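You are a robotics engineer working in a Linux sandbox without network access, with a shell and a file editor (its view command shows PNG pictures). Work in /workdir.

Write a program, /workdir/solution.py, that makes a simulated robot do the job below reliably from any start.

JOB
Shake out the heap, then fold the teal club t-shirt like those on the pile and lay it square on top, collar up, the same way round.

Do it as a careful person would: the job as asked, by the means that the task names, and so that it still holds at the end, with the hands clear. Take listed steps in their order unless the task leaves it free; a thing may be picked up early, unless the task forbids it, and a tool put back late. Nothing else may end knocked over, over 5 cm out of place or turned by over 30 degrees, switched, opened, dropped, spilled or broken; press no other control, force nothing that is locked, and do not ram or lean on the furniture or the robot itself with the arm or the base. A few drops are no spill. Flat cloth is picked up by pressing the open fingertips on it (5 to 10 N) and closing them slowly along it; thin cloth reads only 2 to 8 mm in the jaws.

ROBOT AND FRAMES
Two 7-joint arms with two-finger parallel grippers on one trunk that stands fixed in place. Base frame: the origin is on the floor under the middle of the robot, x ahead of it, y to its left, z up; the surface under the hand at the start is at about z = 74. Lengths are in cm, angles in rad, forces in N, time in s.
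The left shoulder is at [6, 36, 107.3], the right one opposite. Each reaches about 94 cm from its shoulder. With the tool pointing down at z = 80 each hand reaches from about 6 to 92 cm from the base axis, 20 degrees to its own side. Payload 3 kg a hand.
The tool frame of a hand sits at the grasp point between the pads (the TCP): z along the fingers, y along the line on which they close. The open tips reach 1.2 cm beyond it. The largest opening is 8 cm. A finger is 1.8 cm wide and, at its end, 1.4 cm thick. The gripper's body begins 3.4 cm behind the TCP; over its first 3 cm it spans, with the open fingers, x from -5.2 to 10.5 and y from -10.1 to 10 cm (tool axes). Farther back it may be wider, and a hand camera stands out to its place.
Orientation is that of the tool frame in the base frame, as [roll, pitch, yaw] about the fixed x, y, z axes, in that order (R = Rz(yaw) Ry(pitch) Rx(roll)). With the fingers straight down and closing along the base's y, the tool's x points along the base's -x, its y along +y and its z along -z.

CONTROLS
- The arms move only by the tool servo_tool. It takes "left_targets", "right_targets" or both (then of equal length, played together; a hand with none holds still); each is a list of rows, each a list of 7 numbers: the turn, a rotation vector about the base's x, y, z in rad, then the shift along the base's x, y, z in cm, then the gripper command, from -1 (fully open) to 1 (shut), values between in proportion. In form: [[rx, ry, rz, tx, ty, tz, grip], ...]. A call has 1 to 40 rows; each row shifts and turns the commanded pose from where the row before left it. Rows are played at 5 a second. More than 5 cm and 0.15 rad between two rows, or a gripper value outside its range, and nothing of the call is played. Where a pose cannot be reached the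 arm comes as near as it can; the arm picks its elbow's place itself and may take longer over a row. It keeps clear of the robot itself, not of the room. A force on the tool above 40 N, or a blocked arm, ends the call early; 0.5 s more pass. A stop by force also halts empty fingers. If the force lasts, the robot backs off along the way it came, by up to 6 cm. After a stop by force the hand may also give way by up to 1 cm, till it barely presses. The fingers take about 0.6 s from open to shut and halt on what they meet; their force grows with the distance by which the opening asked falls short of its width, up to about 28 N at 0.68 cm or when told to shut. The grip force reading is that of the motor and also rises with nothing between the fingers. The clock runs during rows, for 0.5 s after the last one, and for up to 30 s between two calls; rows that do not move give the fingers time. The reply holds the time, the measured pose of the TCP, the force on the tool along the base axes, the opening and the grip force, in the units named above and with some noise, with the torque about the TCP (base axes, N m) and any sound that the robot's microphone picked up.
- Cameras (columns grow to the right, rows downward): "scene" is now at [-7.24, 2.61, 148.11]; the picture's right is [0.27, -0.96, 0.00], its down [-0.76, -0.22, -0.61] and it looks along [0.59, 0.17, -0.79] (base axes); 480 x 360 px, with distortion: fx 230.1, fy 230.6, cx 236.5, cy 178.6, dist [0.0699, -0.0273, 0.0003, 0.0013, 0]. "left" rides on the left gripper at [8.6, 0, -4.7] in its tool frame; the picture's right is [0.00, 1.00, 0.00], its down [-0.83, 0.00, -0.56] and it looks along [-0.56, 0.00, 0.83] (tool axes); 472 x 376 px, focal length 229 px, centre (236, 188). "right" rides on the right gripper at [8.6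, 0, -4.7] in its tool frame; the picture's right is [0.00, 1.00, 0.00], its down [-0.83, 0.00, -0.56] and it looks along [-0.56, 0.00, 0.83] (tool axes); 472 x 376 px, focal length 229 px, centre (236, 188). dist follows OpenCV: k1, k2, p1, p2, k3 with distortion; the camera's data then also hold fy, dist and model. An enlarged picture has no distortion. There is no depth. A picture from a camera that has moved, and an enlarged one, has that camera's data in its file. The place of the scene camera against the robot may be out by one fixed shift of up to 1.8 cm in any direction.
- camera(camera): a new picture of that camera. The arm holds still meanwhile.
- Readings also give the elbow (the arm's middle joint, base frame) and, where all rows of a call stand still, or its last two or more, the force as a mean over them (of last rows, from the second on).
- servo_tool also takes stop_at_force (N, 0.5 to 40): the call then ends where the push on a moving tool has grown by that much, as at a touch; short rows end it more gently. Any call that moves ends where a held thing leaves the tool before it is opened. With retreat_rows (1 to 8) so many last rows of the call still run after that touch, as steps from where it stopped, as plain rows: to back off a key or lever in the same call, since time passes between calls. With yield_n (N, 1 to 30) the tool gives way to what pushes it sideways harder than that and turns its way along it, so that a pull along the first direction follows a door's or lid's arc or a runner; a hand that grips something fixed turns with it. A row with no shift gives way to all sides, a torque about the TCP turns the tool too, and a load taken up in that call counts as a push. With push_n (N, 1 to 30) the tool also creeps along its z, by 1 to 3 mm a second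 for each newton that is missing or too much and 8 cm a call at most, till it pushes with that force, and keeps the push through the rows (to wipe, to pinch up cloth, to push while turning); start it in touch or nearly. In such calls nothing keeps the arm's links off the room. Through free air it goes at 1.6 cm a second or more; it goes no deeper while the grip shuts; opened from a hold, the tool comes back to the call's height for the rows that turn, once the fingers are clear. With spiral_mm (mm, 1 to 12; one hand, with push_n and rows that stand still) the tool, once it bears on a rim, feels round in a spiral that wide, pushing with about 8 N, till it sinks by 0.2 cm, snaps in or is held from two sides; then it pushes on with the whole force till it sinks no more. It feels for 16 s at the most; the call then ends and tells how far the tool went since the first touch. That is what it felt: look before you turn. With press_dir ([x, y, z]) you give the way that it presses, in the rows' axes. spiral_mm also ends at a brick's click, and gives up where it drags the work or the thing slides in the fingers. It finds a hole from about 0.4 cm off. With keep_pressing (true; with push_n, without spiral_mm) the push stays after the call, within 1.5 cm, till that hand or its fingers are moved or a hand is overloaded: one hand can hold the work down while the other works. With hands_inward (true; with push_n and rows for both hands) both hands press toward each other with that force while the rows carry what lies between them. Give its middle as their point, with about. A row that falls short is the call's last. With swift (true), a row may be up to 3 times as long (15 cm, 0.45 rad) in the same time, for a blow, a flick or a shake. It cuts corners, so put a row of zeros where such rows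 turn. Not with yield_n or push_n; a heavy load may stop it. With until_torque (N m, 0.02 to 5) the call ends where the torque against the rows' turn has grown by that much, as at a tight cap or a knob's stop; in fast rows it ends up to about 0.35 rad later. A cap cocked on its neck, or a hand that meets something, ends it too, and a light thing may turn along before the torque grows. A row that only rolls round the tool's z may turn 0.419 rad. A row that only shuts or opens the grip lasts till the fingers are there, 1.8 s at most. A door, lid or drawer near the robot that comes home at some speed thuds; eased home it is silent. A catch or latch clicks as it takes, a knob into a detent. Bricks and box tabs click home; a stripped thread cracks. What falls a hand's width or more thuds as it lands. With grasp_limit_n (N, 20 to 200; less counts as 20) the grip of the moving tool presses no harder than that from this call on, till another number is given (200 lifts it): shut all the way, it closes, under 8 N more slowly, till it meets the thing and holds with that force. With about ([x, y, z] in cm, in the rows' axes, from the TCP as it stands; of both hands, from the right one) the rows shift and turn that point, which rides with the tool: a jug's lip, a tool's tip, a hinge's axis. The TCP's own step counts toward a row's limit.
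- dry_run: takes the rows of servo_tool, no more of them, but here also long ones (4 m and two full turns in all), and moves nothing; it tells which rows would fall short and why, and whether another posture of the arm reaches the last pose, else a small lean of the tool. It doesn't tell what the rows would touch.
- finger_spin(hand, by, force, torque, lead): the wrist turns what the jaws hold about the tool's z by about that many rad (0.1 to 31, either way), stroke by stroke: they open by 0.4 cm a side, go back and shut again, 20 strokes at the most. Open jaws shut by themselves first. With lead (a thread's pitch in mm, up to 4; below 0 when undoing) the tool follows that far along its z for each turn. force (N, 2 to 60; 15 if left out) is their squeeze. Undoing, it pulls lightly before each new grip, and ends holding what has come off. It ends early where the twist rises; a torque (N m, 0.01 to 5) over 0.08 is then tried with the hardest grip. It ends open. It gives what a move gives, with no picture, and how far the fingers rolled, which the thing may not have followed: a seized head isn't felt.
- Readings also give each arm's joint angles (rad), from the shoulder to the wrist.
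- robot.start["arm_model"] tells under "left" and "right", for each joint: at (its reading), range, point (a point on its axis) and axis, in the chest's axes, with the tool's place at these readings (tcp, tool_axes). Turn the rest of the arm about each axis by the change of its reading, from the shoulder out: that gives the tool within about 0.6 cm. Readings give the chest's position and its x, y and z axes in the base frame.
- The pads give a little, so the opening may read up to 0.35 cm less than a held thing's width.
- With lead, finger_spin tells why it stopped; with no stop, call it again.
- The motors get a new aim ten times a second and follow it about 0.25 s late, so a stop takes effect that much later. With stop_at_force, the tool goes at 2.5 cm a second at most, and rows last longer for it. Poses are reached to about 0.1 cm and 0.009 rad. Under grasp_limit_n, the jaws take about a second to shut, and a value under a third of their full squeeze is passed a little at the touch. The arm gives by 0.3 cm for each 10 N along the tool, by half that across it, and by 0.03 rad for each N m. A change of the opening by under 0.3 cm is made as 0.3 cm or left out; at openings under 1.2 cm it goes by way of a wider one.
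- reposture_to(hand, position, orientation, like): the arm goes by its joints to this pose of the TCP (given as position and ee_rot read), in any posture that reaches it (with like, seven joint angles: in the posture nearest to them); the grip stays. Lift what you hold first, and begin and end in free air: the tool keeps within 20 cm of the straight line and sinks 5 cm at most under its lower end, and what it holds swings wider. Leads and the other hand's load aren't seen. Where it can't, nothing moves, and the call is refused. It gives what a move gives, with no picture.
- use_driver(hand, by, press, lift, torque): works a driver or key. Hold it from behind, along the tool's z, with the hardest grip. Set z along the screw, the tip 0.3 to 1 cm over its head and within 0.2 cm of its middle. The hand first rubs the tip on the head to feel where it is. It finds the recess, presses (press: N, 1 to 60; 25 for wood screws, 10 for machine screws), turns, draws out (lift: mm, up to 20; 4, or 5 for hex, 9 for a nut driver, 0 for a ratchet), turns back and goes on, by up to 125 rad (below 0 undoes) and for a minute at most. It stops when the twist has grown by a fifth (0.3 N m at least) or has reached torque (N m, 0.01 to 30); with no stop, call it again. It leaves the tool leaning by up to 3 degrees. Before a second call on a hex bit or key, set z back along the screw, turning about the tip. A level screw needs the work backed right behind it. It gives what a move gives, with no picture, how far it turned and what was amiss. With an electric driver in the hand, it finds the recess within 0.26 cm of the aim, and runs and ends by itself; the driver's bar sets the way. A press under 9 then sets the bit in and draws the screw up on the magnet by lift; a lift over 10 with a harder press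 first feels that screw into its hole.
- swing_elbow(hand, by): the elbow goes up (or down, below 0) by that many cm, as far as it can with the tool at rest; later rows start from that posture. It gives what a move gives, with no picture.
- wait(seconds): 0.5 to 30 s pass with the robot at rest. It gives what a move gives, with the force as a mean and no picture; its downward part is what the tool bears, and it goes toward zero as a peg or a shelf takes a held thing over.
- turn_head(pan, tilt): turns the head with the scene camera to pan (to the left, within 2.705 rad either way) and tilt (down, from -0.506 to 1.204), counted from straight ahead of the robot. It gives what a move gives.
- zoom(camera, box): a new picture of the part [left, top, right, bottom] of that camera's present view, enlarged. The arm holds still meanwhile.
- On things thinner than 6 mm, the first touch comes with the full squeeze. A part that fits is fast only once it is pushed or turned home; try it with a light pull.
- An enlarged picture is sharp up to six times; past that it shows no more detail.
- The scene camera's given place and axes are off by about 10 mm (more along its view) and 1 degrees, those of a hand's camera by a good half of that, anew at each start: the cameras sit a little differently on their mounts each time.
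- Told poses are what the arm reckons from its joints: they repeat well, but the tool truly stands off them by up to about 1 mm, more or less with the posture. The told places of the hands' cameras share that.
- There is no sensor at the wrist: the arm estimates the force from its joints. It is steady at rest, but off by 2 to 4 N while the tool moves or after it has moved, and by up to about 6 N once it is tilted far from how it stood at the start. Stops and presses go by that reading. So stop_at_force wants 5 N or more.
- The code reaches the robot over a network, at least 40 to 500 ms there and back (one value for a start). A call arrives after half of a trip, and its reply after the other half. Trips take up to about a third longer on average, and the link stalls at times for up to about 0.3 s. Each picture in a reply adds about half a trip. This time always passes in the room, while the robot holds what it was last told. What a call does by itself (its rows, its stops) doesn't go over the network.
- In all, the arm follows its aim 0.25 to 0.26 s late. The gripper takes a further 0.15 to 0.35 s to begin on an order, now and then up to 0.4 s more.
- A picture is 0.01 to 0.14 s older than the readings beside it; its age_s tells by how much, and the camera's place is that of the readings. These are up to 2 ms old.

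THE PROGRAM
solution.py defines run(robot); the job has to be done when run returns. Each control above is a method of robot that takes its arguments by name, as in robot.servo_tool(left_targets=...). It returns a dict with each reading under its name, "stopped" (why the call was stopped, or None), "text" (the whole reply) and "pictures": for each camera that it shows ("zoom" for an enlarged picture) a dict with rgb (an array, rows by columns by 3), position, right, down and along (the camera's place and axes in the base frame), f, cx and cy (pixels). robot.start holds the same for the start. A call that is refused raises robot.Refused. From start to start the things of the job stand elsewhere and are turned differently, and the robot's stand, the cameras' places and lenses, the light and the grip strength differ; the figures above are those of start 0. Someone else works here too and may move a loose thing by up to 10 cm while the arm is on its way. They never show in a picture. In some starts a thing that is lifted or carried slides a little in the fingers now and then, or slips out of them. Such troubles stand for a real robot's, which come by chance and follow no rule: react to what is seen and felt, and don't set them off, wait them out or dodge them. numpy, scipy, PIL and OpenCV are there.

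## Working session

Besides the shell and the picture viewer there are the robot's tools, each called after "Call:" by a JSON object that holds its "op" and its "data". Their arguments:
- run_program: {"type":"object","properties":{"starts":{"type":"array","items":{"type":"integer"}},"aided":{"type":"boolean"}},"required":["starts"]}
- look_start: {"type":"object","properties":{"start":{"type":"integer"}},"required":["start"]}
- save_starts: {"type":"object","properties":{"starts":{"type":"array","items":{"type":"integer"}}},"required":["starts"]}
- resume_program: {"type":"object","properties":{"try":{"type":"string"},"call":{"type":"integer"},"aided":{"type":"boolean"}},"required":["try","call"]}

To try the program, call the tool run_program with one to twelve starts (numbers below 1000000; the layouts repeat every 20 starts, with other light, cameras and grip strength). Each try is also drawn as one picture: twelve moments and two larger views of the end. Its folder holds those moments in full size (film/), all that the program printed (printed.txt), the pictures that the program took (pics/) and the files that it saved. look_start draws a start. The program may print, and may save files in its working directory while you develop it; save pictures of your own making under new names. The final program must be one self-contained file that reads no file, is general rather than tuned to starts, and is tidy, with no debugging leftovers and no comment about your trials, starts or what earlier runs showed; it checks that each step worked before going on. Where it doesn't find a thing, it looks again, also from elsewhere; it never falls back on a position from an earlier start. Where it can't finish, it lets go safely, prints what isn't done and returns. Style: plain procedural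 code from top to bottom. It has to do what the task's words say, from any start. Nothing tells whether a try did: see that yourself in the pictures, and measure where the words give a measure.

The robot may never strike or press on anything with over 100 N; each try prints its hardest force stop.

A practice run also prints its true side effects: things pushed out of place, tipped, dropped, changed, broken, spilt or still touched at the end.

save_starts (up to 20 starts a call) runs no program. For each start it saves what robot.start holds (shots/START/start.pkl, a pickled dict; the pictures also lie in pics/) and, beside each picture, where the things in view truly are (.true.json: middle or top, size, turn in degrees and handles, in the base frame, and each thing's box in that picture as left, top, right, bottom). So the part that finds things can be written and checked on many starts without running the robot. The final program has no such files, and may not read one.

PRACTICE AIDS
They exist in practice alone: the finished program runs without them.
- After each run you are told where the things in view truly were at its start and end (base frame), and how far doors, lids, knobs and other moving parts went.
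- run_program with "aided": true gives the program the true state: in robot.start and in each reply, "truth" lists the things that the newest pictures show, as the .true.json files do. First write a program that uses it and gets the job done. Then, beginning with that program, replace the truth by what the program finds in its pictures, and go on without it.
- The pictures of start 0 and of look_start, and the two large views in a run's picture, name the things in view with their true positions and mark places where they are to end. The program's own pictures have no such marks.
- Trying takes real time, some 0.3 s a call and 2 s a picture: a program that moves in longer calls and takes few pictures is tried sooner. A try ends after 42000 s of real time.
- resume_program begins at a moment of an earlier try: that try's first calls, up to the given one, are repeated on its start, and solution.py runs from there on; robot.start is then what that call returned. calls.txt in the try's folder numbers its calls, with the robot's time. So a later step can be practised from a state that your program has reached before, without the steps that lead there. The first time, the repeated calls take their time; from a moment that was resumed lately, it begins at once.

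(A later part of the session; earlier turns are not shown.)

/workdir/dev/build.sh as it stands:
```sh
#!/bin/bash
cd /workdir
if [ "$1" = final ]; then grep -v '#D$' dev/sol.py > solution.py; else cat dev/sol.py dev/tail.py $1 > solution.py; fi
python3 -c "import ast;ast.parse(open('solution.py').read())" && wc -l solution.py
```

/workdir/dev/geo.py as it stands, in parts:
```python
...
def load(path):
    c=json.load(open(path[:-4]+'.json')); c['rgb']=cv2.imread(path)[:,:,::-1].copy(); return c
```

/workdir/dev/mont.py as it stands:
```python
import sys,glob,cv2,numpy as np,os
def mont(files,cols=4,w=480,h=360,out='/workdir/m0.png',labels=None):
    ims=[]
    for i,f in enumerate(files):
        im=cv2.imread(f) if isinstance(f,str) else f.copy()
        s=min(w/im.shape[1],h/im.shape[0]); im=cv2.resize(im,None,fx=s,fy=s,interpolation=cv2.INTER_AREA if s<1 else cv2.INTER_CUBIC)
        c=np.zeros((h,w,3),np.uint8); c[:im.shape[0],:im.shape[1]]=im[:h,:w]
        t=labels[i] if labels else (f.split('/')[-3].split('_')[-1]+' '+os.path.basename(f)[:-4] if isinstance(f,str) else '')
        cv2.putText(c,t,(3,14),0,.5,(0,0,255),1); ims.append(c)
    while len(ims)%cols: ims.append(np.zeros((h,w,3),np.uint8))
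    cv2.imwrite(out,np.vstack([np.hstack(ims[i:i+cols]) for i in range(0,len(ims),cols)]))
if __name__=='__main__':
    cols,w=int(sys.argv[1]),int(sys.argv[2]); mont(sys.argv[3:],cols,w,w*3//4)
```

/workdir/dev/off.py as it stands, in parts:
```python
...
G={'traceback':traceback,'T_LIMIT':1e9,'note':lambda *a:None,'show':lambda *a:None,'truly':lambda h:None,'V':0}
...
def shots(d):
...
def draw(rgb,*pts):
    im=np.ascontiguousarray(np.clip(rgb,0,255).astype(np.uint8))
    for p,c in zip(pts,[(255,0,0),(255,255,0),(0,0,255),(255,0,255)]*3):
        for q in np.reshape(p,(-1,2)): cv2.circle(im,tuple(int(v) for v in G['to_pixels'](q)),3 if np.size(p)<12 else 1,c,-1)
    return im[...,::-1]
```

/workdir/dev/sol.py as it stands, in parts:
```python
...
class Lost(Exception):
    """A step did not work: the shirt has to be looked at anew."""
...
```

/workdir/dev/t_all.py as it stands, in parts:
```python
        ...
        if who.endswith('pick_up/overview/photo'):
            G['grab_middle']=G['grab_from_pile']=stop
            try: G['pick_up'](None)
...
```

```bash
cd /workdir && sed -i "s/G\['grab_middle'\]/G['grab_from_table']/" dev/t_all.py && python3 dev/t_all.py | tail -4 && cat > dev/t_hold.py <<'E'
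from off import *
ims=[];lab=[]
for d in sorted(glob.glob('runs/02[368]_start*')+glob.glob('runs/034_start*')):
    for n,who,f,T in shots(d):
        if who.endswith('pick_up/overview/photo'):
            p=geo.load(f)
            try: m=G['find_shirt'](p)
            except G['Lost']: continue
            if G['area'](m)>1400: ims.append(draw(G['plan_view'](p,74.5)*1.2,G['find_hold'](m,True),G['find_hold'](m,False))[90:360,40:500]); lab.append('%s %d'%(d[5:],G['area'](m)))
mont(ims,6,274,161,labels=lab)
E
python3 dev/t_hold.py; cat > dev/x_force.py <<'E'


def once(name, before):
    real, done = globals()[name], []

    def wrapped(robot):
        if done:
            return real(robot)
        done.append(1)
        before(robot, real)
        raise Lost("forced at " + name)
    globals()[name] = wrapped


def strip_only(robot, real):
    keep = globals()['pinch_layers']
    globals()['pinch_layers'] = lambda *a: True
    try:
        real(robot)
    finally:
        globals()['pinch_layers'] = keep


whole = job


def job(robot):
    if int(round(robot.start['left_position'][0] * 100)) % 2:
        once('check_pile', lambda robot, real: real(robot))
    else:
        once('take_half_line', strip_only)
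    whole(robot)
E
sed -i 's/^T_LIMIT, T_MAX, VERBOSE = .*/T_LIMIT, T_MAX, VERBOSE = 620, 720, False/' dev/tail.py; dev/build.sh dev/x_force.py
```

```text
runs/028_start35 bulge 0.5 wide 2.5 out 2.2   the shirt sticks out from the pile
   strip 68.2 [ 0.9  3.1  2.9  2.9  2.3  0.8 -0.2]
   strip 69.2 [-2.  -2.3 -2.1 -1.9 -2.  -1.9 -0.9]
runs/028_start38 bulge 0.5 wide 2.5 out 2.4   the shirt sticks out from the pile
1274 solution.py
```

View /workdir/m0.png

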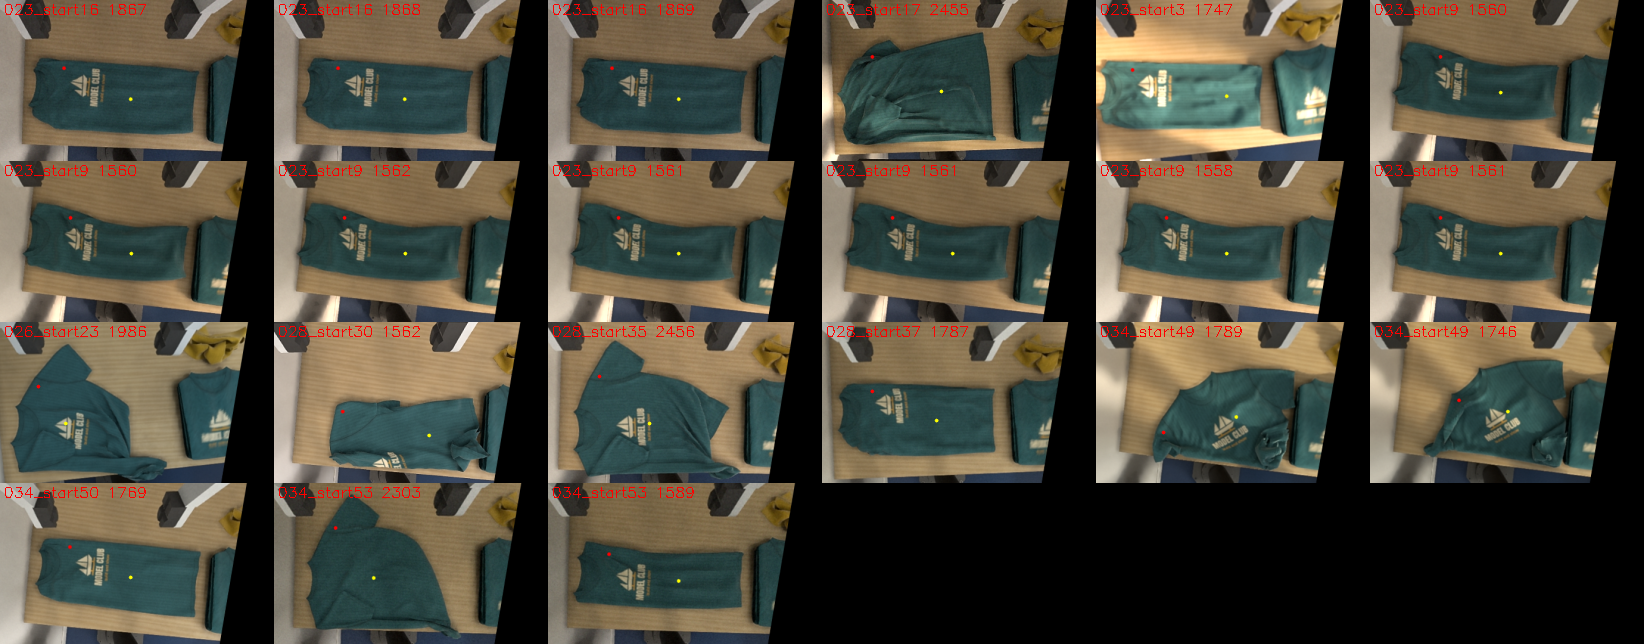

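Call:
{"op": "run_program", "data": {"starts": [49,50,53,60,61,62,63,64,65,66,67,68], "aided": true}}

```text
start 49: the program ran to its end; ended at 691 s after 318 calls; force stops 0; side effects: club tee is still touched; picture: runs/035_start49/film.png
truly, at the start (base frame, cm): teal club t-shirt middle [48.5, -0.2, 78.4], its own corners (two of the hem, then the upper outer ends) [[57.9, -0.5, 74.3], [47.2, -1.9, 74.2], [57.9, 11.3, 75.2], [54.6, -6.9, 74.1]], the middle of its top edge [38.0, 4.2, 74.4], 12% lying open; folded club t-shirt middle [44.4, -34.1, 76.9], turned -95.0 degrees; folded club t-shirt middle [45.0, -34.5, 74.9], turned -96.0 degrees; yellow cloth middle [70.6, -47.2, 76.6], its own corners [[68.4, -47.0, 74.1], [72.7, -57.8, 75.6], [77.9, -39.7, 76.0], [74.0, -33.7, 74.2]], 21% lying open
truly, at the end (base frame, cm): teal club t-shirt middle [55.8, 1.7, 121.2], its own corners (two of the hem, then the upper outer ends) [[46.1, -1.5, 124.7], [56.5, 4.2, 159.5], [52.0, 9.1, 110.5], [64.9, 8.3, 90.2]], the middle of its top edge [43.9, -4.2, 96.9], 10% lying open; folded club t-shirt middle [44.4, -34.1, 76.9], turned -95.0 degrees; folded club t-shirt middle [45.0, -34.5, 74.9], turned -96.0 degrees; yellow cloth middle [70.6, -47.2, 76.6], its own corners [[68.4, -47.0, 74.1], [72.7, -57.8, 75.6], [77.9, -39.7, 76.0], [74.0, -33.7, 74.2]], 21% lying open
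LOST the hem corner could not be pinched t 117.1
LOST the sides are not folded evenly t 280.1
LOST the shirt slipped from a hand t 352.4
PLACED print [-0.5 -1.2] 0 far -0.1 near 0.6 left [0.1 0.6 1.  1.3 1.3] right [0.4 0.4 0.5 0.5 0.4] bulge 0.2 wide 1.7 t 639.6
LOST forced at check_pile t 639.6
calls 318 sim 691.4 real 14369

start 50: the program ran to its end; ended at 710 s after 305 calls; force stops 0; side effects: none; picture: runs/035_start50/film.png
truly, at the start (base frame, cm): teal club t-shirt middle [45.0, 5.9, 78.4], its own corners (two of the hem, then the upper outer ends) [[35.7, 6.0, 74.3], [46.3, 7.6, 74.2], [35.9, -5.8, 75.2], [38.7, 12.4, 74.1]], the middle of its top edge [55.6, 1.8, 74.4], 12% lying open
truly, at the end (base frame, cm): teal club t-shirt middle [37.8, 5.9, 75.5], its own corners (two of the hem, then the upper outer ends) [[31.0, -26.1, 78.3], [33.6, -23.8, 74.2], [55.7, 27.1, 74.1], [53.4, 5.9, 74.1]], the middle of its top edge [35.3, 37.4, 74.2], 35% lying open; folded club t-shirt middle [42.5, -40.0, 76.9], turned -94.0 degrees; folded club t-shirt middle [43.3, -40.4, 74.9], turned -96.0 degrees
LOST the sides are not folded evenly t 438.4
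LOST the shirt does not lie flat t 578.3
LOST the sleeve could not be pinched t 702.7
calls 305 sim 710.1 real 14642

start 53: the program ran to its end; ended at 682 s after 292 calls; force stops 0; side effects: club tee is still touched; picture: runs/035_start53/film.png
truly, at the start (base frame, cm): teal club t-shirt middle [45.5, 7.5, 78.4], its own corners (two of the hem, then the upper outer ends) [[36.2, 6.9, 74.3], [46.6, 9.3, 74.2], [37.2, -4.9, 75.2], [38.8, 13.6, 74.1]], the middle of its top edge [56.4, 4.0, 74.4], 12% lying open
truly, at the end (base frame, cm): teal club t-shirt middle [36.5, 10.4, 77.6], its own corners (two of the hem, then the upper outer ends) [[31.5, -33.2, 84.4], [52.1, -7.3, 74.2], [38.0, 40.1, 74.1], [48.5, 4.2, 74.1]], the middle of its top edge [37.4, 35.4, 74.2], 34% lying open; folded club t-shirt middle [46.1, -38.5, 76.9], turned -91.0 degrees; folded club t-shirt middle [46.9, -38.9, 74.9], turned -92.0 degrees; yellow cloth middle [73.5, -41.9, 76.6], its own corners [[71.2, -41.9, 74.1], [76.5, -52.3, 75.6], [80.0, -33.8, 76.0], [75.6, -28.2, 74.2]], 21% lying open
LOST the shirt slipped from a hand t 149.5
LOST the side could not be pinched t 343.5
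LOST forced at take_half_line t 591.6
calls 292 sim 681.5 real 13782

start 60: the program ran to its end; ended at 495 s after 214 calls; force stops 0; side effects: none; picture: runs/035_start60/film.png
truly, at the start (base frame, cm): teal club t-shirt middle [47.5, 8.2, 78.4], its own corners (two of the hem, then the upper outer ends) [[56.7, 9.9, 74.3], [46.6, 6.3, 74.2], [54.3, 21.4, 75.2], [54.9, 2.9, 74.1]], the middle of its top edge [36.3, 10.3, 74.4], 12% lying open; folded club t-shirt middle [51.4, -33.0, 76.9], turned -84.0 degrees; folded club t-shirt middle [52.3, -33.3, 74.9], turned -85.0 degrees; yellow cloth middle [79.0, -33.2, 76.6], its own corners [[76.8, -33.4, 74.1], [83.3, -43.1, 75.6], [84.5, -24.3, 76.0], [79.5, -19.3, 74.2]], 21% lying open
truly, at the end (base frame, cm): teal club t-shirt middle [50.1, -33.6, 79.4], its own corners (two of the hem, then the upper outer ends) [[63.4, -26.8, 78.4], [64.8, -37.3, 79.6], [58.4, -32.0, 80.8], [56.9, -32.9, 78.8]], the middle of its top edge [67.3, -30.6, 78.1], 27% lying open; folded club t-shirt middle [51.4, -33.0, 76.9], turned -84.0 degrees; folded club t-shirt middle [52.3, -33.3, 74.9], turned -85.0 degrees
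LOST forced at take_half_line t 208.8
PLACED print [ 0.3 -0.5] 1 far 0.5 near 0.5 left [-0.5 -0.2  0.2  0.3  0.3] right [ 0.1  0.2 -0.4 -0.6 -0.4] bulge 0.4 wide -0.1 t 494.1
DONE
calls 214 sim 494.1 real 10026

start 61: the program ran to its end; ended at 718 s after 287 calls; force stops 0; side effects: club tee is still touched; picture: runs/035_start61/film.png
truly, at the start (base frame, cm): teal club t-shirt middle [42.7, 11.7, 78.4], its own corners (two of the hem, then the upper outer ends) [[33.3, 10.8, 74.3], [43.7, 13.6, 74.2], [34.8, -0.9, 75.2], [35.7, 17.6, 74.1]], the middle of its top edge [53.6, 8.7, 74.4], 12% lying open; folded club t-shirt middle [44.1, -32.3, 76.9], turned -89.0 degrees; folded club t-shirt middle [44.9, -32.7, 74.9], turned -90.0 degrees; yellow cloth middle [72.3, -36.6, 76.6], its own corners [[70.1, -36.7, 74.1], [75.8, -46.8, 75.6], [78.6, -28.3, 76.0], [73.9, -22.8, 74.2]], 21% lying open
truly, at the end (base frame, cm): teal club t-shirt middle [41.6, 7.5, 77.2], its own corners (two of the hem, then the upper outer ends) [[31.7, -38.1, 83.9], [56.1, -0.2, 75.8], [32.0, 48.7, 85.3], [69.9, -6.9, 74.2]], the middle of its top edge [55.5, 28.1, 74.2], 54% lying open; folded club t-shirt middle [44.0, -32.5, 76.9], turned -90.0 degrees; folded club t-shirt middle [44.9, -32.7, 74.9], turned -90.0 degrees; yellow cloth middle [72.2, -36.6, 76.5], its own corners [[70.1, -36.7, 74.1], [75.6, -46.9, 75.8], [78.6, -28.3, 76.0], [73.9, -22.8, 74.2]], 21% lying open
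PLACED print [ 1.6 -2.6] -3 far 1.8 near 0.7 left [-0.4 -0.2  0.1  0.2 -0.1] right [-0.5  0.6  1.3  1.5  1.6] bulge 0.4 wide 1.6 t 283.5
LOST forced at check_pile t 283.5
LOST the tip of the shirt could not be pinched t 344.7
LOST the sides are not folded evenly t 629.3
calls 287 sim 718.3 real 13550

start 62: the program ran to its end; ended at 515 s after 214 calls; force stops 0; side effects: none; picture: runs/035_start62/film.png
truly, at the start (base frame, cm): teal club t-shirt middle [47.2, 9.4, 78.4], its own corners (two of the hem, then the upper outer ends) [[56.4, 11.0, 74.3], [46.3, 7.4, 74.2], [54.0, 22.5, 75.2], [54.6, 4.1, 74.1]], the middle of its top edge [36.0, 11.5, 74.4], 12% lying open; folded club t-shirt middle [51.0, -31.9, 76.9], turned -84.0 degrees; yellow cloth middle [78.6, -32.1, 76.6], its own corners [[76.4, -32.3, 74.1], [82.9, -42.0, 75.6], [84.2, -23.3, 76.0], [79.1, -18.2, 74.2]], 21% lying open; folded club t-shirt middle [51.9, -32.2, 74.9], turned -85.0 degrees
truly, at the end (base frame, cm): teal club t-shirt middle [50.2, -32.2, 79.4], its own corners (two of the hem, then the upper outer ends) [[61.9, -24.2, 78.9], [66.0, -37.2, 78.1], [58.3, -31.9, 79.6], [58.0, -31.4, 79.4]], the middle of its top edge [67.6, -29.8, 78.1], 28% lying open; folded club t-shirt middle [51.0, -31.9, 76.9], turned -84.0 degrees; folded club t-shirt middle [51.9, -32.2, 74.9], turned -85.0 degrees
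LOST forced at take_half_line t 210.4
PLACED print [ 1.  -1.7] 1 far 0.8 near 0.1 left [-0.2  0.3  0.9  1.   0.9] right [0.  0.2 0.4 0.6 0.7] bulge 0.3 wide 1.6 t 514.5
DONE
calls 214 sim 514.5 real 10202

start 63: the program ran to its end; ended at 625 s after 249 calls; force stops 0; side effects: club tee is still touched; picture: runs/035_start63/film.png
truly, at the start (base frame, cm): teal club t-shirt middle [43.0, 15.6, 78.4], its own corners (two of the hem, then the upper outer ends) [[33.8, 13.8, 74.3], [43.8, 17.5, 74.2], [36.3, 2.3, 75.2], [35.5, 20.7, 74.1]], the middle of its top edge [54.2, 13.6, 74.4], 12% lying open; folded club t-shirt middle [49.4, -29.4, 76.9], turned -81.0 degrees; yellow cloth middle [77.2, -29.7, 76.6], its own corners [[75.0, -30.0, 74.1], [81.6, -39.5, 75.6], [82.6, -20.8, 76.0], [77.4, -15.8, 74.2]], 21% lying open; folded club t-shirt middle [50.1, -29.6, 74.9], turned -83.0 degrees
truly, at the end (base frame, cm): teal club t-shirt middle [47.2, 27.3, 74.7], its own corners (two of the hem, then the upper outer ends) [[28.2, -10.2, 79.2], [68.6, -6.7, 74.3], [79.8, 48.0, 74.5], [39.1, 41.6, 74.5]], the middle of its top edge [43.0, 57.4, 74.2], 81% lying open; folded club t-shirt middle [49.4, -29.4, 76.9], turned -81.0 degrees; folded club t-shirt middle [50.1, -29.6, 74.9], turned -83.0 degrees
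LOST the shirt slipped from a hand t 168.8
LOST the shirt slipped from a hand t 372.3
LOST the tip of the shirt could not be pinched t 472.9
calls 249 sim 624.7 real 13345

start 64: the program ran to its end; ended at 536 s after 229 calls; force stops 0; side effects: none; picture: runs/035_start64/film.png
truly, at the start (base frame, cm): teal club t-shirt middle [45.2, 11.9, 78.4], its own corners (two of the hem, then the upper outer ends) [[35.9, 10.8, 74.3], [46.2, 13.8, 74.2], [37.6, -0.9, 75.2], [38.2, 17.6, 74.1]], the middle of its top edge [56.3, 9.1, 74.4], 12% lying open; folded club t-shirt middle [47.8, -32.8, 76.9], turned -87.0 degrees; folded club t-shirt middle [48.7, -33.1, 74.9], turned -89.0 degrees
truly, at the end (base frame, cm): teal club t-shirt middle [46.4, -32.7, 79.6], its own corners (two of the hem, then the upper outer ends) [[62.1, -26.5, 78.9], [58.9, -40.6, 78.4], [53.0, -26.9, 80.7], [54.7, -32.7, 79.0]], the middle of its top edge [63.2, -29.6, 79.1], 26% lying open; folded club t-shirt middle [47.8, -32.8, 76.9], turned -87.0 degrees; folded club t-shirt middle [48.7, -33.1, 74.9], turned -89.0 degrees
LOST forced at take_half_line t 239.6
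PLACED print [0.2 0.3] 3 far -0.3 near 0.3 left [-0.3 -0.1  0.3  0.2 -0.1] right [-1.7 -1.  -0.9 -0.5 -0.5] bulge 0.3 wide -0.5 t 535.8
DONE
calls 229 sim 535.8 real 11067

start 65: the program ran to its end; ended at 476 s after 189 calls; force stops 0; side effects: none; picture: runs/035_start65/film.png
truly, at the start (base frame, cm): teal club t-shirt middle [46.7, 7.0, 78.4], its own corners (two of the hem, then the upper outer ends) [[56.0, 8.0, 74.3], [45.7, 5.2, 74.2], [54.4, 19.7, 75.2], [53.7, 1.2, 74.1]], the middle of its top edge [35.7, 9.9, 74.4], 12% lying open; yellow cloth middle [75.1, -36.5, 76.6], its own corners [[72.8, -36.6, 74.1], [78.6, -46.7, 75.6], [81.2, -28.1, 76.0], [76.5, -22.7, 74.2]], 21% lying open; folded club t-shirt middle [47.6, -34.3, 76.9], turned -88.0 degrees; folded club t-shirt middle [48.4, -34.7, 74.9], turned -90.0 degrees
truly, at the end (base frame, cm): teal club t-shirt middle [46.9, -34.0, 79.4], its own corners (two of the hem, then the upper outer ends) [[59.5, -30.2, 78.9], [59.1, -44.3, 78.6], [54.2, -27.3, 81.3], [54.7, -33.5, 79.1]], the middle of its top edge [65.3, -35.3, 78.1], 28% lying open; folded club t-shirt middle [47.6, -34.3, 76.9], turned -88.0 degrees; folded club t-shirt middle [48.4, -34.7, 74.9], turned -90.0 degrees
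LOST forced at take_half_line t 258.1
PLACED print [ 1.2 -1.5] -2 far 1.1 near -0.2 left [-0.   0.1  0.6  0.5 -0.3] right [-0.7 -0.1  0.5  0.8  0.8] bulge 0.5 wide 1.0 t 474.9
DONE
calls 189 sim 474.9 real 9758

start 66: the program ran to its end; ended at 630 s after 237 calls; force stops 0; side effects: club tee is still touched; picture: runs/035_start66/film.png
truly, at the start (base frame, cm): teal club t-shirt middle [45.0, 8.8, 78.4], its own corners (two of the hem, then the upper outer ends) [[54.3, 10.3, 74.3], [44.1, 6.8, 74.2], [52.0, 21.9, 75.2], [52.3, 3.4, 74.1]], the middle of its top edge [33.9, 11.0, 74.4], 12% lying open; yellow cloth middle [76.0, -33.0, 76.6], its own corners [[73.7, -33.3, 74.1], [80.1, -43.0, 75.6], [81.6, -24.3, 76.0], [76.6, -19.1, 74.2]], 21% lying open; folded club t-shirt middle [48.5, -34.3, 76.9], turned -83.0 degrees; folded club t-shirt middle [49.2, -34.5, 74.9], turned -85.0 degrees
truly, at the end (base frame, cm): teal club t-shirt middle [49.2, -15.0, 86.8], its own corners (two of the hem, then the upper outer ends) [[51.7, -28.7, 113.5], [48.6, -29.3, 98.6], [53.2, -2.6, 74.3], [48.3, -14.5, 74.1]], the middle of its top edge [45.0, 9.8, 76.4], 20% lying open
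LOST the sides are not folded evenly t 237.4
LOST the side could not be pinched t 543.6
calls 237 sim 629.4 real 12693

start 67: the program ran to its end; ended at 622 s after 277 calls; force stops 0; side effects: club tee is still touched; picture: runs/035_start67/film.png
truly, at the start (base frame, cm): teal club t-shirt middle [44.9, 6.1, 78.4], its own corners (two of the hem, then the upper outer ends) [[54.2, 7.2, 74.3], [43.9, 4.3, 74.2], [52.5, 18.9, 75.2], [52.0, 0.4, 74.1]], the middle of its top edge [33.9, 8.9, 74.4], 12% lying open; yellow cloth middle [73.8, -37.1, 76.6], its own corners [[71.5, -37.2, 74.1], [77.4, -47.3, 75.6], [79.8, -28.7, 76.0], [75.1, -23.3, 74.2]], 21% lying open; folded club t-shirt middle [45.7, -34.2, 76.9], turned -87.0 degrees; folded club t-shirt middle [46.5, -34.6, 74.9], turned -89.0 degrees
truly, at the end (base frame, cm): teal club t-shirt middle [45.0, 19.6, 74.8], its own corners (two of the hem, then the upper outer ends) [[30.2, -16.5, 79.2], [55.2, -14.2, 74.2], [78.9, 36.8, 74.8], [38.9, 35.8, 74.7]], the middle of its top edge [43.0, 49.9, 74.2], 74% lying open; folded club t-shirt middle [45.7, -34.2, 76.9], turned -87.0 degrees; folded club t-shirt middle [46.5, -34.6, 74.9], turned -89.0 degrees
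PLACED print [ 1. -1.] 1 far 1.1 near 0.0 left [-0.3 -0.2  0.3  0.5  0.3] right [-0.5 -0.2 -0.3  0.   0.4] bulge 0.6 wide 0.7 t 255.2
LOST forced at check_pile t 255.2
LOST the shirt slipped from a hand t 334.2
calls 277 sim 621.8 real 13208

start 68: the program ran to its end; ended at 685 s after 251 calls; force stops 0; side effects: club tee is still touched; picture: runs/035_start68/film.png
truly, at the start (base frame, cm): teal club t-shirt middle [50.7, 5.9, 78.4], its own corners (two of the hem, then the upper outer ends) [[60.0, 5.6, 74.3], [49.4, 4.2, 74.2], [60.1, 17.4, 75.2], [56.8, -0.8, 74.1]], the middle of its top edge [40.2, 10.3, 74.4], 12% lying open; folded club t-shirt middle [45.8, -35.2, 76.9], turned -96.0 degrees; folded club t-shirt middle [46.6, -35.7, 74.9], turned -98.0 degrees; yellow cloth middle [72.7, -41.2, 76.6], its own corners [[70.5, -41.0, 74.1], [74.8, -51.8, 75.6], [80.0, -33.7, 76.0], [76.1, -27.7, 74.2]], 21% lying open
truly, at the end (base frame, cm): teal club t-shirt middle [68.8, 8.3, 128.0], its own corners (two of the hem, then the upper outer ends) [[62.9, -33.9, 138.1], [66.2, -21.3, 132.9], [73.9, 28.7, 122.1], [69.8, 8.8, 105.2]], the middle of its top edge [73.3, 37.6, 130.6], 16% lying open
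LOST the shirt slipped from a hand t 177.5
LOST the shirt slipped from a hand t 274.6
LOST the sides did not fold t 594.4
calls 251 sim 685.1 real 12971
```

```bash
cd /workdir; ls runs | tail -30; python3 dev/story.py runs/035_start* 2>&1 | head -200
```

```text
030_start49
030_start50
030_start51
031_start51
032_start51
033_start21
034_start45
034_start49
034_start50
034_start52
034_start53
034_start54
034_start55
034_start56
034_start57
034_start58
034_start59
034_start69
035_start49
035_start50
035_start53
035_start60
035_start61
035_start62
035_start63
035_start64
035_start65
035_start66
035_start67
035_start68
== runs/035_start49
   STOP[13] in row 33 (right hand): the force on the tool changed by as m hangR 38 h1:23 ke_tip:0.62 hangL 77 s1:2 ke_tip:0.63 span73.7 <s1:2 s0:2> far43/42 corner:0.0 corner:0.0 [61]LOST the hem corner could not be pinched t 117.1
   _table:0.73 hangR 48 s1:5 ke_tip:0.5 hangL 77 s0:2 ke_tip:0.42 span82.7 <s0:2 h0:2> far43/26 diag[107] 0.78/6.5
   219s oulder:0.36 span65.0 <s1:18 h0:2> FLAT[119] 0.51 0.22 p110 layers:0.36,0.36 strip [135]LOST the sides are not folded evenly t 280.1
   _table:0.77 hangL 62 nk:18 ke_tip:0.41 hangR 77 h0:2 ke_tip:0.48 span80.3 [169]LOST the shirt slipped from a hand t 352.4
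   _table:1.46 hangR 48 nk:3 ke_tip:0.42 hangL 77 h0:3 ke_tip:0.45 span81.7 <h0:3 s0:1> far45/26 diag[215] 1.21/22.8
   456s corner:0.41 hangL 69 s1:3 ke_tip:0.66 span73.0 <s1:2 h1:3> far44/25 diag[243] 0.42/9.8
   507s oulder:0.34 span61.8 <s0:15 h1:3> FLAT[255] 0.46 0.3 p0 layers:0.36,0.29 FLAT[265] 0.34 0.3 p112 layers:0.35,0.43 strip layers:0.77,0.78 PLACED [293]LOST forced at check_pile t 639.6
   m_pile:0.74 hangR 69 nk:10 ke_tip:0.52
== runs/035_start50
   STOP[13] in row 34 (right hand): the force on the tool changed by as m hangR 44 h1:18 ke_tip:0.48 hangL 74 nk:3 ke_tip:0.37 span70.3 <nk:4 h1:12> far39/16 diag[50] 0.97/25.4
   115s corner:0.26 hangL 74 h0:14 ke_tip:0.7 span68.7 <h0:13 nk:10> far21/15 diag[79] 1.41/32.5
   175s corner:0.33 hangL 71 s1:4 ke_tip:0.55 span65.0 <s1:4 h0:19> far48/22 diag[108] 0.9/14.1
   237s corner:0.41 hangL 77 s0:4 ke_tip:0.44 span74.0 <s0:3 h0:2> diag[136] 0.23/13.0
   294s oulder:0.37 span58.4 <s1:16 h0:3> FLAT[148] 0.81 0.19 p107 layers:0.37,0.44 FLAT[158] 0.51 0.11 p0 layers:0.37,0.41 FLAT[169] 0.69 0.08 p94 layers:0.37,0.33 strip [185]LOST the sides are not folded evenly t 438.4
   _table:0.67 hangL 64 s0:17 ke_tip:0.41 hangR 64 h1:2 ke_tip:0.48 span69.4 <nk:3 h1:5> far24/16 diag[227] 0.84/6.2
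   537s oulder:0.81 span61.7 <s0:12 h1:4> FLAT[239] 1.96 0.13 p0 [239]LOST the shirt does not lie flat t 578.3
   _table:0.96 hangR 38 h1:25 ke_tip:0.33 hangL 72 nk:3 ke_tip:0.48 span71.4 <nk:6 h0:2> far25/29 diag[281] 1.56/43.7
   666s corner:0.0 corner:0.0 [301]LOST the sleeve could not be pinched t 702.7
  
== runs/035_start53
   STOP[13] in row 38 (right hand): the force on the tool changed by as m hangR 43 h1:27 ke_tip:0.8 hangL 70 nk:2 ke_tip:0.49 span73.2 <s0:3 h0:3> far23/30 diag[50] 1.34/26.4
   104s corner:0.87 hangL 77 s0:5 ke_tip:0.53 span75.2 [70]LOST the shirt slipped from a hand t 149.5
   _table:0.76 hangL 53 s1:18 ke_tip:0.46 hangR 77 h1:2 ke_tip:0.38 span79.3 <s1:2 h1:2> far40/26 diag[116] 0.34/9.7
   245s oulder:0.34 span61.4 <s0:15 h1:2> FLAT[128] 0.48 0.85 p0 layers:0.42,0.34 FLAT[138] 0.53 0.23 p103 layers:0.34,0.23 layers:0.34,0.27 layers:0.38,0.27 [150]LOST the side could not be pinched t 343.5
   _table:0.46 hangL 71 nk:7 ke_tip:0.38 hangR 77 h0:2 ke_tip:0.84 span78.1 <s0:2 h0:3> far23/35 diag[197] 1.33/27.3
   453s corner:0.84 hangL 75 s0:4 ke_tip:0.46 span73.6 <s0:4 h0:1> far25/22 diag[225] 0.73/7.5
   517s oulder:0.38 span61.5 <s1:17 h0:2> FLAT[237] 0.47 0.16 p110 layers:0.42,0.46 strip [255]LOST forced at take_half_line t 591.6
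   _table:0.72 hangL 67 nk:15 ke_tip:0.53 hangR 74 h0:1 ke_tip:0.72 span76.6 <s0:13 h0:1>
== runs/035_start60
   STOP[13] in row 24 (right hand): the force on the tool changed by as m hangR 38 h1:16 ke_tip:0.49 hangL 75 s1:1 ke_tip:0.49 span72.5 <s1:1 h1:4> far45/30 diag[50] 0.28/12.6
   94s oulder:0.4 span57.0 <s0:18 h1:4> FLAT[62] 0.58 0.16 p0 layers:0.3,0.36 FLAT[73] 0.34 0.14 p115 layers:0.36,0.36 strip [91]LOST forced at take_half_line t 208.8
   _table:0.69 hangL 65 nk:14 ke_tip:0.46 hangR 73 h0:3 ke_tip:0.89 span69.8 <s0:3 h0:3> far33/27 diag[133] 1.33/9.4
   294s corner:0.73 hangL 77 s1:1 ke_tip:0.36 span77.3 <s1:1 h1:2> far42/29 diag[161] 0.31/9.9
   356s oulder:0.36 span63.7 <s0:16 h1:2> FLAT[173] 0.47 0.07 p0 layers:0.3,0.36 FLAT[184] 0.37 0.18 p114 layers:0.36,0.36 strip layers:0.86,0.79 PLACED DONE
== runs/035_start61
   STOP[13] in row 28 (right hand): the force on the tool changed by as m hangR 38 h0:28 ke_tip:0.49 hangL 74 s0:2 ke_tip:0.41 span80.0 <s0:3 h0:3> far39/23 diag[50] 0.33/9.2
   108s oulder:0.41 span62.7 <s1:17 h0:3> FLAT[62] 0.55 0.63 p104 layers:0.35,0.35 FLAT[73] 0.22 0.14 p0 layers:0.38,0.46 FLAT[83] 0.3 0.06 p112 layers:0.35,0.41 strip layers:0.7,0.75 PLACED [111]LOST forced at check_pile t 283.5
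   STOP[123] in row 7 (right hand): the held thing left the tool; the comm m_pile:0.84 hangR 77 s1:12 ke_tip:0.0 ke_tip:0.0 [140]LOST the tip of the shirt could not be pinched t 344.7
   hangR 55 s0:24 ke_tip:0.55 hangL 73 s1:2 ke_tip:0.2 span80.1 <s1:2 h1:3> far41/29 diag[190] 0.28/10.6
   453s oulder:0.38 span63.9 <s0:17 h1:5> FLAT[202] 0.27 0.92 p0 STOP[206] in row 7 (right hand): the held thing left the tool; the comm layers:0.46,0.46 FLAT[214] 0.46 0.45 p110 layers:0.35,0.32 FLAT[224] 0.86 0.38 p0 layers:0.75,0.32 FLAT[234] 0.75 0.06 p109 layers:0.38,0.87 strip [250]LOST the sides are not folded evenly t 629.3
   _table:0.46 hangL 70 nk:17 ke_tip:0.38 hangR 77 h0:2 ke_tip:0.43 span86.0 <s0:2 h0:2>
== runs/035_start62
   STOP[13] in row 12 (right hand): the force on the tool changed by as m hangR 46 h1:23 ke_tip:0.42 hangL 77 s1:2 ke_tip:0.33 span78.9 <s1:2 h1:2> far44/27 diag[50] 0.33/9.4
   101s oulder:0.37 span63.3 <s0:18 h1:2> FLAT[62] 0.71 0.35 p0 layers:0.37,0.4 FLAT[73] 0.57 0.11 p98 layers:0.33,0.35 strip [91]LOST forced at take_half_line t 210.4
   _table:0.68 hangL 64 nk:16 ke_tip:0.42 hangR 77 h0:1 ke_tip:0.68 span75.6 <s0:3 h0:2> far34/20 diag[133] 1.11/9.1
   300s corner:0.35 hangL 70 s1:3 ke_tip:0.62 span73.3 <s1:3 h1:2> far41/28 diag[161] 0.29/11.1
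   364s oulder:0.33 span61.5 <s0:17 h1:2> FLAT[173] 0.4 0.07 p0 layers:0.4,0.4 FLAT[184] 0.53 0.11 p101 layers:0.33,0.31 strip layers:0.77,0.66 PLACED DONE
== runs/035_start63
   STOP[13] in row 40 (right hand): the force on the tool changed by as m hangR 40 h1:22 ke_tip:0.8 hangL 67 s0:1 ke_tip:0.7 span72.5 <s0:1 h0:4> far42/23 diag[50] 0.3/13.9
   116s oulder:0.45 span58.5 <s1:16 h0:4> FLAT[62] 0.55 0.07 p113 layers:0.88,0.35 STOP[67] in row 4 (left hand): the held thing left the tool; the comma [67]SHORT {'l': ([59.0, 50.0, 97.0], [58.0, 50.0, 134.0]), 'r': ([57.0, -8.0, 98.0], [58.0, -8.0, 134.0])} stopped in row 4 (left hand): the held thing left the tool; the commanded pose is now the measured one ['turn_print_up', 'take_
   [67]LOST the shirt slipped from a hand t 168.8
   _table:0.59 hangL 72 nk:6 ke_tip:0.66 hangR 77 h0:3 ke_tip:0.66 span77.2 <s0:6 h0:3> far31/23 diag[114] 1.25/16.1
   283s corner:0.38 hangL 76 s1:3 ke_tip:0.53 span78.1 <s1:3 h1:2> far43/27 diag[142] 0.27/10.3
   349s oulder:0.42 span66.1 [149]LOST the shirt slipped from a hand t 372.3
   _table:0.66 hangL 70 s1:11 ke_tip:0.73 hangR 77 h1:8 ke_tip:0.0 ke_tip:0.0 [190]LOST the tip of the shirt could not be pinched t 472.9
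   hangR 55 h0:27 ke_tip:0.45 hangL 74 s0:3 ke_tip:0.7 span79.9 <s0:3 h0:4> far37/29 diag[240] 0.24/17.2
   602s oulder:0.35 span59.0 <s1:16 h0:4>
== runs/035_start64
   STOP[13] in row 12 (right hand): the force on the tool changed by as m hangR 38 h1:28 ke_tip:0.46 hangL 63 s0:1 ke_tip:0.68 span75.0 <s0:1 h0:2> far43/23 diag[50] 0.28/11.5
   99s oulder:0.38 span59.9 <s1:16 h0:3> FLAT[62] 0.63 0.3 p103 layers:0.38,0.38 FLAT[73] 0.26 0.14 p0 layers:0.34,0.42 FLAT[83] 0.33 0.11 p108 layers:0.3,0.72 strip [101]LOST forced at take_half_line t 239.6
   _table:0.57 hangL 66 nk:16 ke_tip:0.23 hangR 74 h0:18 ke_tip:0.65 span76.6 <s0:2 h0:18> far33/24 diag[143] 1.07/4.4
   328s corner:0.34 hangL 77 s1:3 ke_tip:0.65 span72.9 <s1:3 h1:3> far42/29 diag[171] 0.45/12.0
   382s oulder:0.34 span59.0 span60.7 <s0:17 h1:3> FLAT[184] 0.65 0.1 p0 layers:0.34,0.04 layers:0.38,0.23 FLAT[199] 0.59 0.15 p110 layers:0.42,0.34 strip layers:0.76,0.72 PLACED DONE
== runs/035_start65
   STOP[13] in row 27 (right hand): the force on the tool changed by as m hangR 38 h1:18 ke_tip:0.46 hangL 77 s1:1 ke_tip:0.53 span72.2 <s1:1 s0:4> far41/42 corner:0.23 span77.6 <s1:1 h1:4> far39/26 diag[64] 0.24/12.7
   142s oulder:0.34 span61.3 <s0:16 h1:3> FLAT[77] 0.48 0.19 p0 layers:0.38,0.36 FLAT[87] 0.49 0.1 p104 layers:0.43,0.34 strip [105]LOST forced at take_half_line t 258.1
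   _table:0.76 hangL 62 nk:14 ke_tip:0.38 hangR 77 h0:2 ke_tip:0.43 span79.8 <s0:3 h0:2> far40/25 diag[147] 0.33/10.1
   360s oulder:0.34 span62.0 <s1:16 h0:2> FLAT[159] 0.51 0.06 p107 layers:0.36,0.38 strip layers:0.76,0.76 PLACED DONE
== runs/035_start66
   STOP[13] in row 34 (right hand): the force on the tool changed by as m hangR 38 h1:24 ke_tip:0.53 hangL 77 s1:1 ke_tip:0.71 span75.6 <s1:2 h1:3> far38/28 diag[50] 0.29/15.3
   118s oulder:0.29 span57.1 <s0:16 h1:3> FLAT[62] 0.55 0.16 p0 layers:0.41,0.81 FLAT[73] 0.35 0.36 p91 layers:0.35,0.29 strip [89]LOST the sides are not folded evenly t 237.4
   _table:0.63 hangL 66 s0:18 ke_tip:0.34 hangR 77 h0:3 ke_tip:0.69 span76.5 <nk:5 h0:3> far28/31 diag[131] 1.39/22.7
   332s corner:0.34 hangL 77 s0:3 ke_tip:0.43 span75.9 <s0:3 h0:3> far38/26 diag[159] 0.29/11.6
   394s oulder:0.39 span60.3 <s1:16 h0:3> FLAT[171] 0.61 0.64 p103 layers:0.38,0.31 FLAT[182] 0.45 0.4 p0 layers:0.36,0.29 FLAT[192] 0.45 0.28 p105 layers:0.36,0.27 layers:0.41,0.25 layers:0.39,0.25 [204]LOST the side could not be pinched t 543.6
   _table:0.48 hangL 74 nk:6 ke_tip:0.39 hangR 75 h0:13
== runs/035_start67
   STOP[14] in row 11 (right hand): the force on the tool changed by as m hangR 38 h1:16 ke_tip:0.41 hangL 74 s1:3 ke_tip:0.62 span77.0 <s1:3 h1:2> far47/26 diag[51] 0.26/10.5
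   105s oulder:0.34 span60.2 <s0:16 h1:2> FLAT[63] 0.43 0.08 p0 layers:0.41,0.31 FLAT[74] 0.24 0.09 p110 layers:0.34,0.36 strip STOP[95] in row 7 (right hand): the held thing left the tool; the comm layers:0.86,0.7 PLACED [103]LOST forced at check_pile t 255.2
   m_pile:1.32 hangR 38 h0:4 ke_tip:0.89 hangL 38 s1:21 ke_tip:0.34 span45.6 span49.6 [141]LOST the shirt slipped from a hand t 334.2
   hangR 66 s1:15 ke_tip:0.53 hangL 73 h1:9 ke_tip:0.43 span74.6 <h1:10 nk:12> far34/23 diag[185] 1.49/4.2
   434s corner:0.24 hangL 71 h0:12 ke_tip:0.48 span71.9 <h0:13 nk:2> far39/14 diag[213] 0.89/13.7
   487s corner:0.22 hangL 74 h1:18 ke_tip:0.5 span69.8 <h1:19 nk:6> far41/22 diag[241] 0.9/21.7
   542s corner:0.36 hangL 74 s0:2 ke_tip:0.46 span76.2 <s0:2 h0:2> diag[268] 0.27/12.5
   595s oulder:0.36 span61.1 <s1:16 h0:3>
== runs/035_start68
   STOP[13] in row 36 (right hand): the force on the tool changed by as m hangR 42 h0:30 ke_tip:0.42 hangL 76 s1:2 ke_tip:0.48 span81.9 <s1:2 h1:2> far48/28 diag[50] 0.52/9.5
   124s oulder:0.39 span60.9 <s0:17 h1:2> FLAT[62] 0.48 0.54 p0 layers:0.39,0.75 STOP[67] in row 4 (right hand): the held thing left the tool; the comm [67]SHORT {'l': ([67.0, 42.0, 96.0], [66.0, 41.0, 134.0]), 'r': ([61.0, -14.0, 96.0], [58.0, -16.0, 134.0])} stopped in row 4 (right hand): the held thing left the tool; the commanded pose is now the measured one ['turn_print_up', 'ta
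   [67]LOST the shirt slipped from a hand t 177.5
   _table:0.75 hangR 53 s1:22 ke_tip:0.45 hangL 77 s0:0 ke_tip:0.45 span83.9 [105]LOST the shirt slipped from a hand t 274.6
   hangR 74 h1:6 ke_tip:0.66 hangL 71 s1:2 ke_tip:0.51 span76.9 <s1:3 h1:5> far47/25 diag[156] 0.53/9.6
   409s oulder:0.39 span60.6 <s0:18 h1:6> FLAT[168] 0.37 0.33 p0 layers:0.45,0.36 FLAT[178] 0.54 0.43 p101 layers:0.39,0.51 FLAT[189] 0.79 0.11 p0 layers:0.42,0.42 FLAT[199] 0.92 0.07 p101 layers:0.36,0.87 [215]LOST the sides did not fold t 594.4
   _table:0.78 hangL 63 nk:15 ke_tip:0.42 hangR 67 h1:3 ke_tip:0.51 span74.2
```

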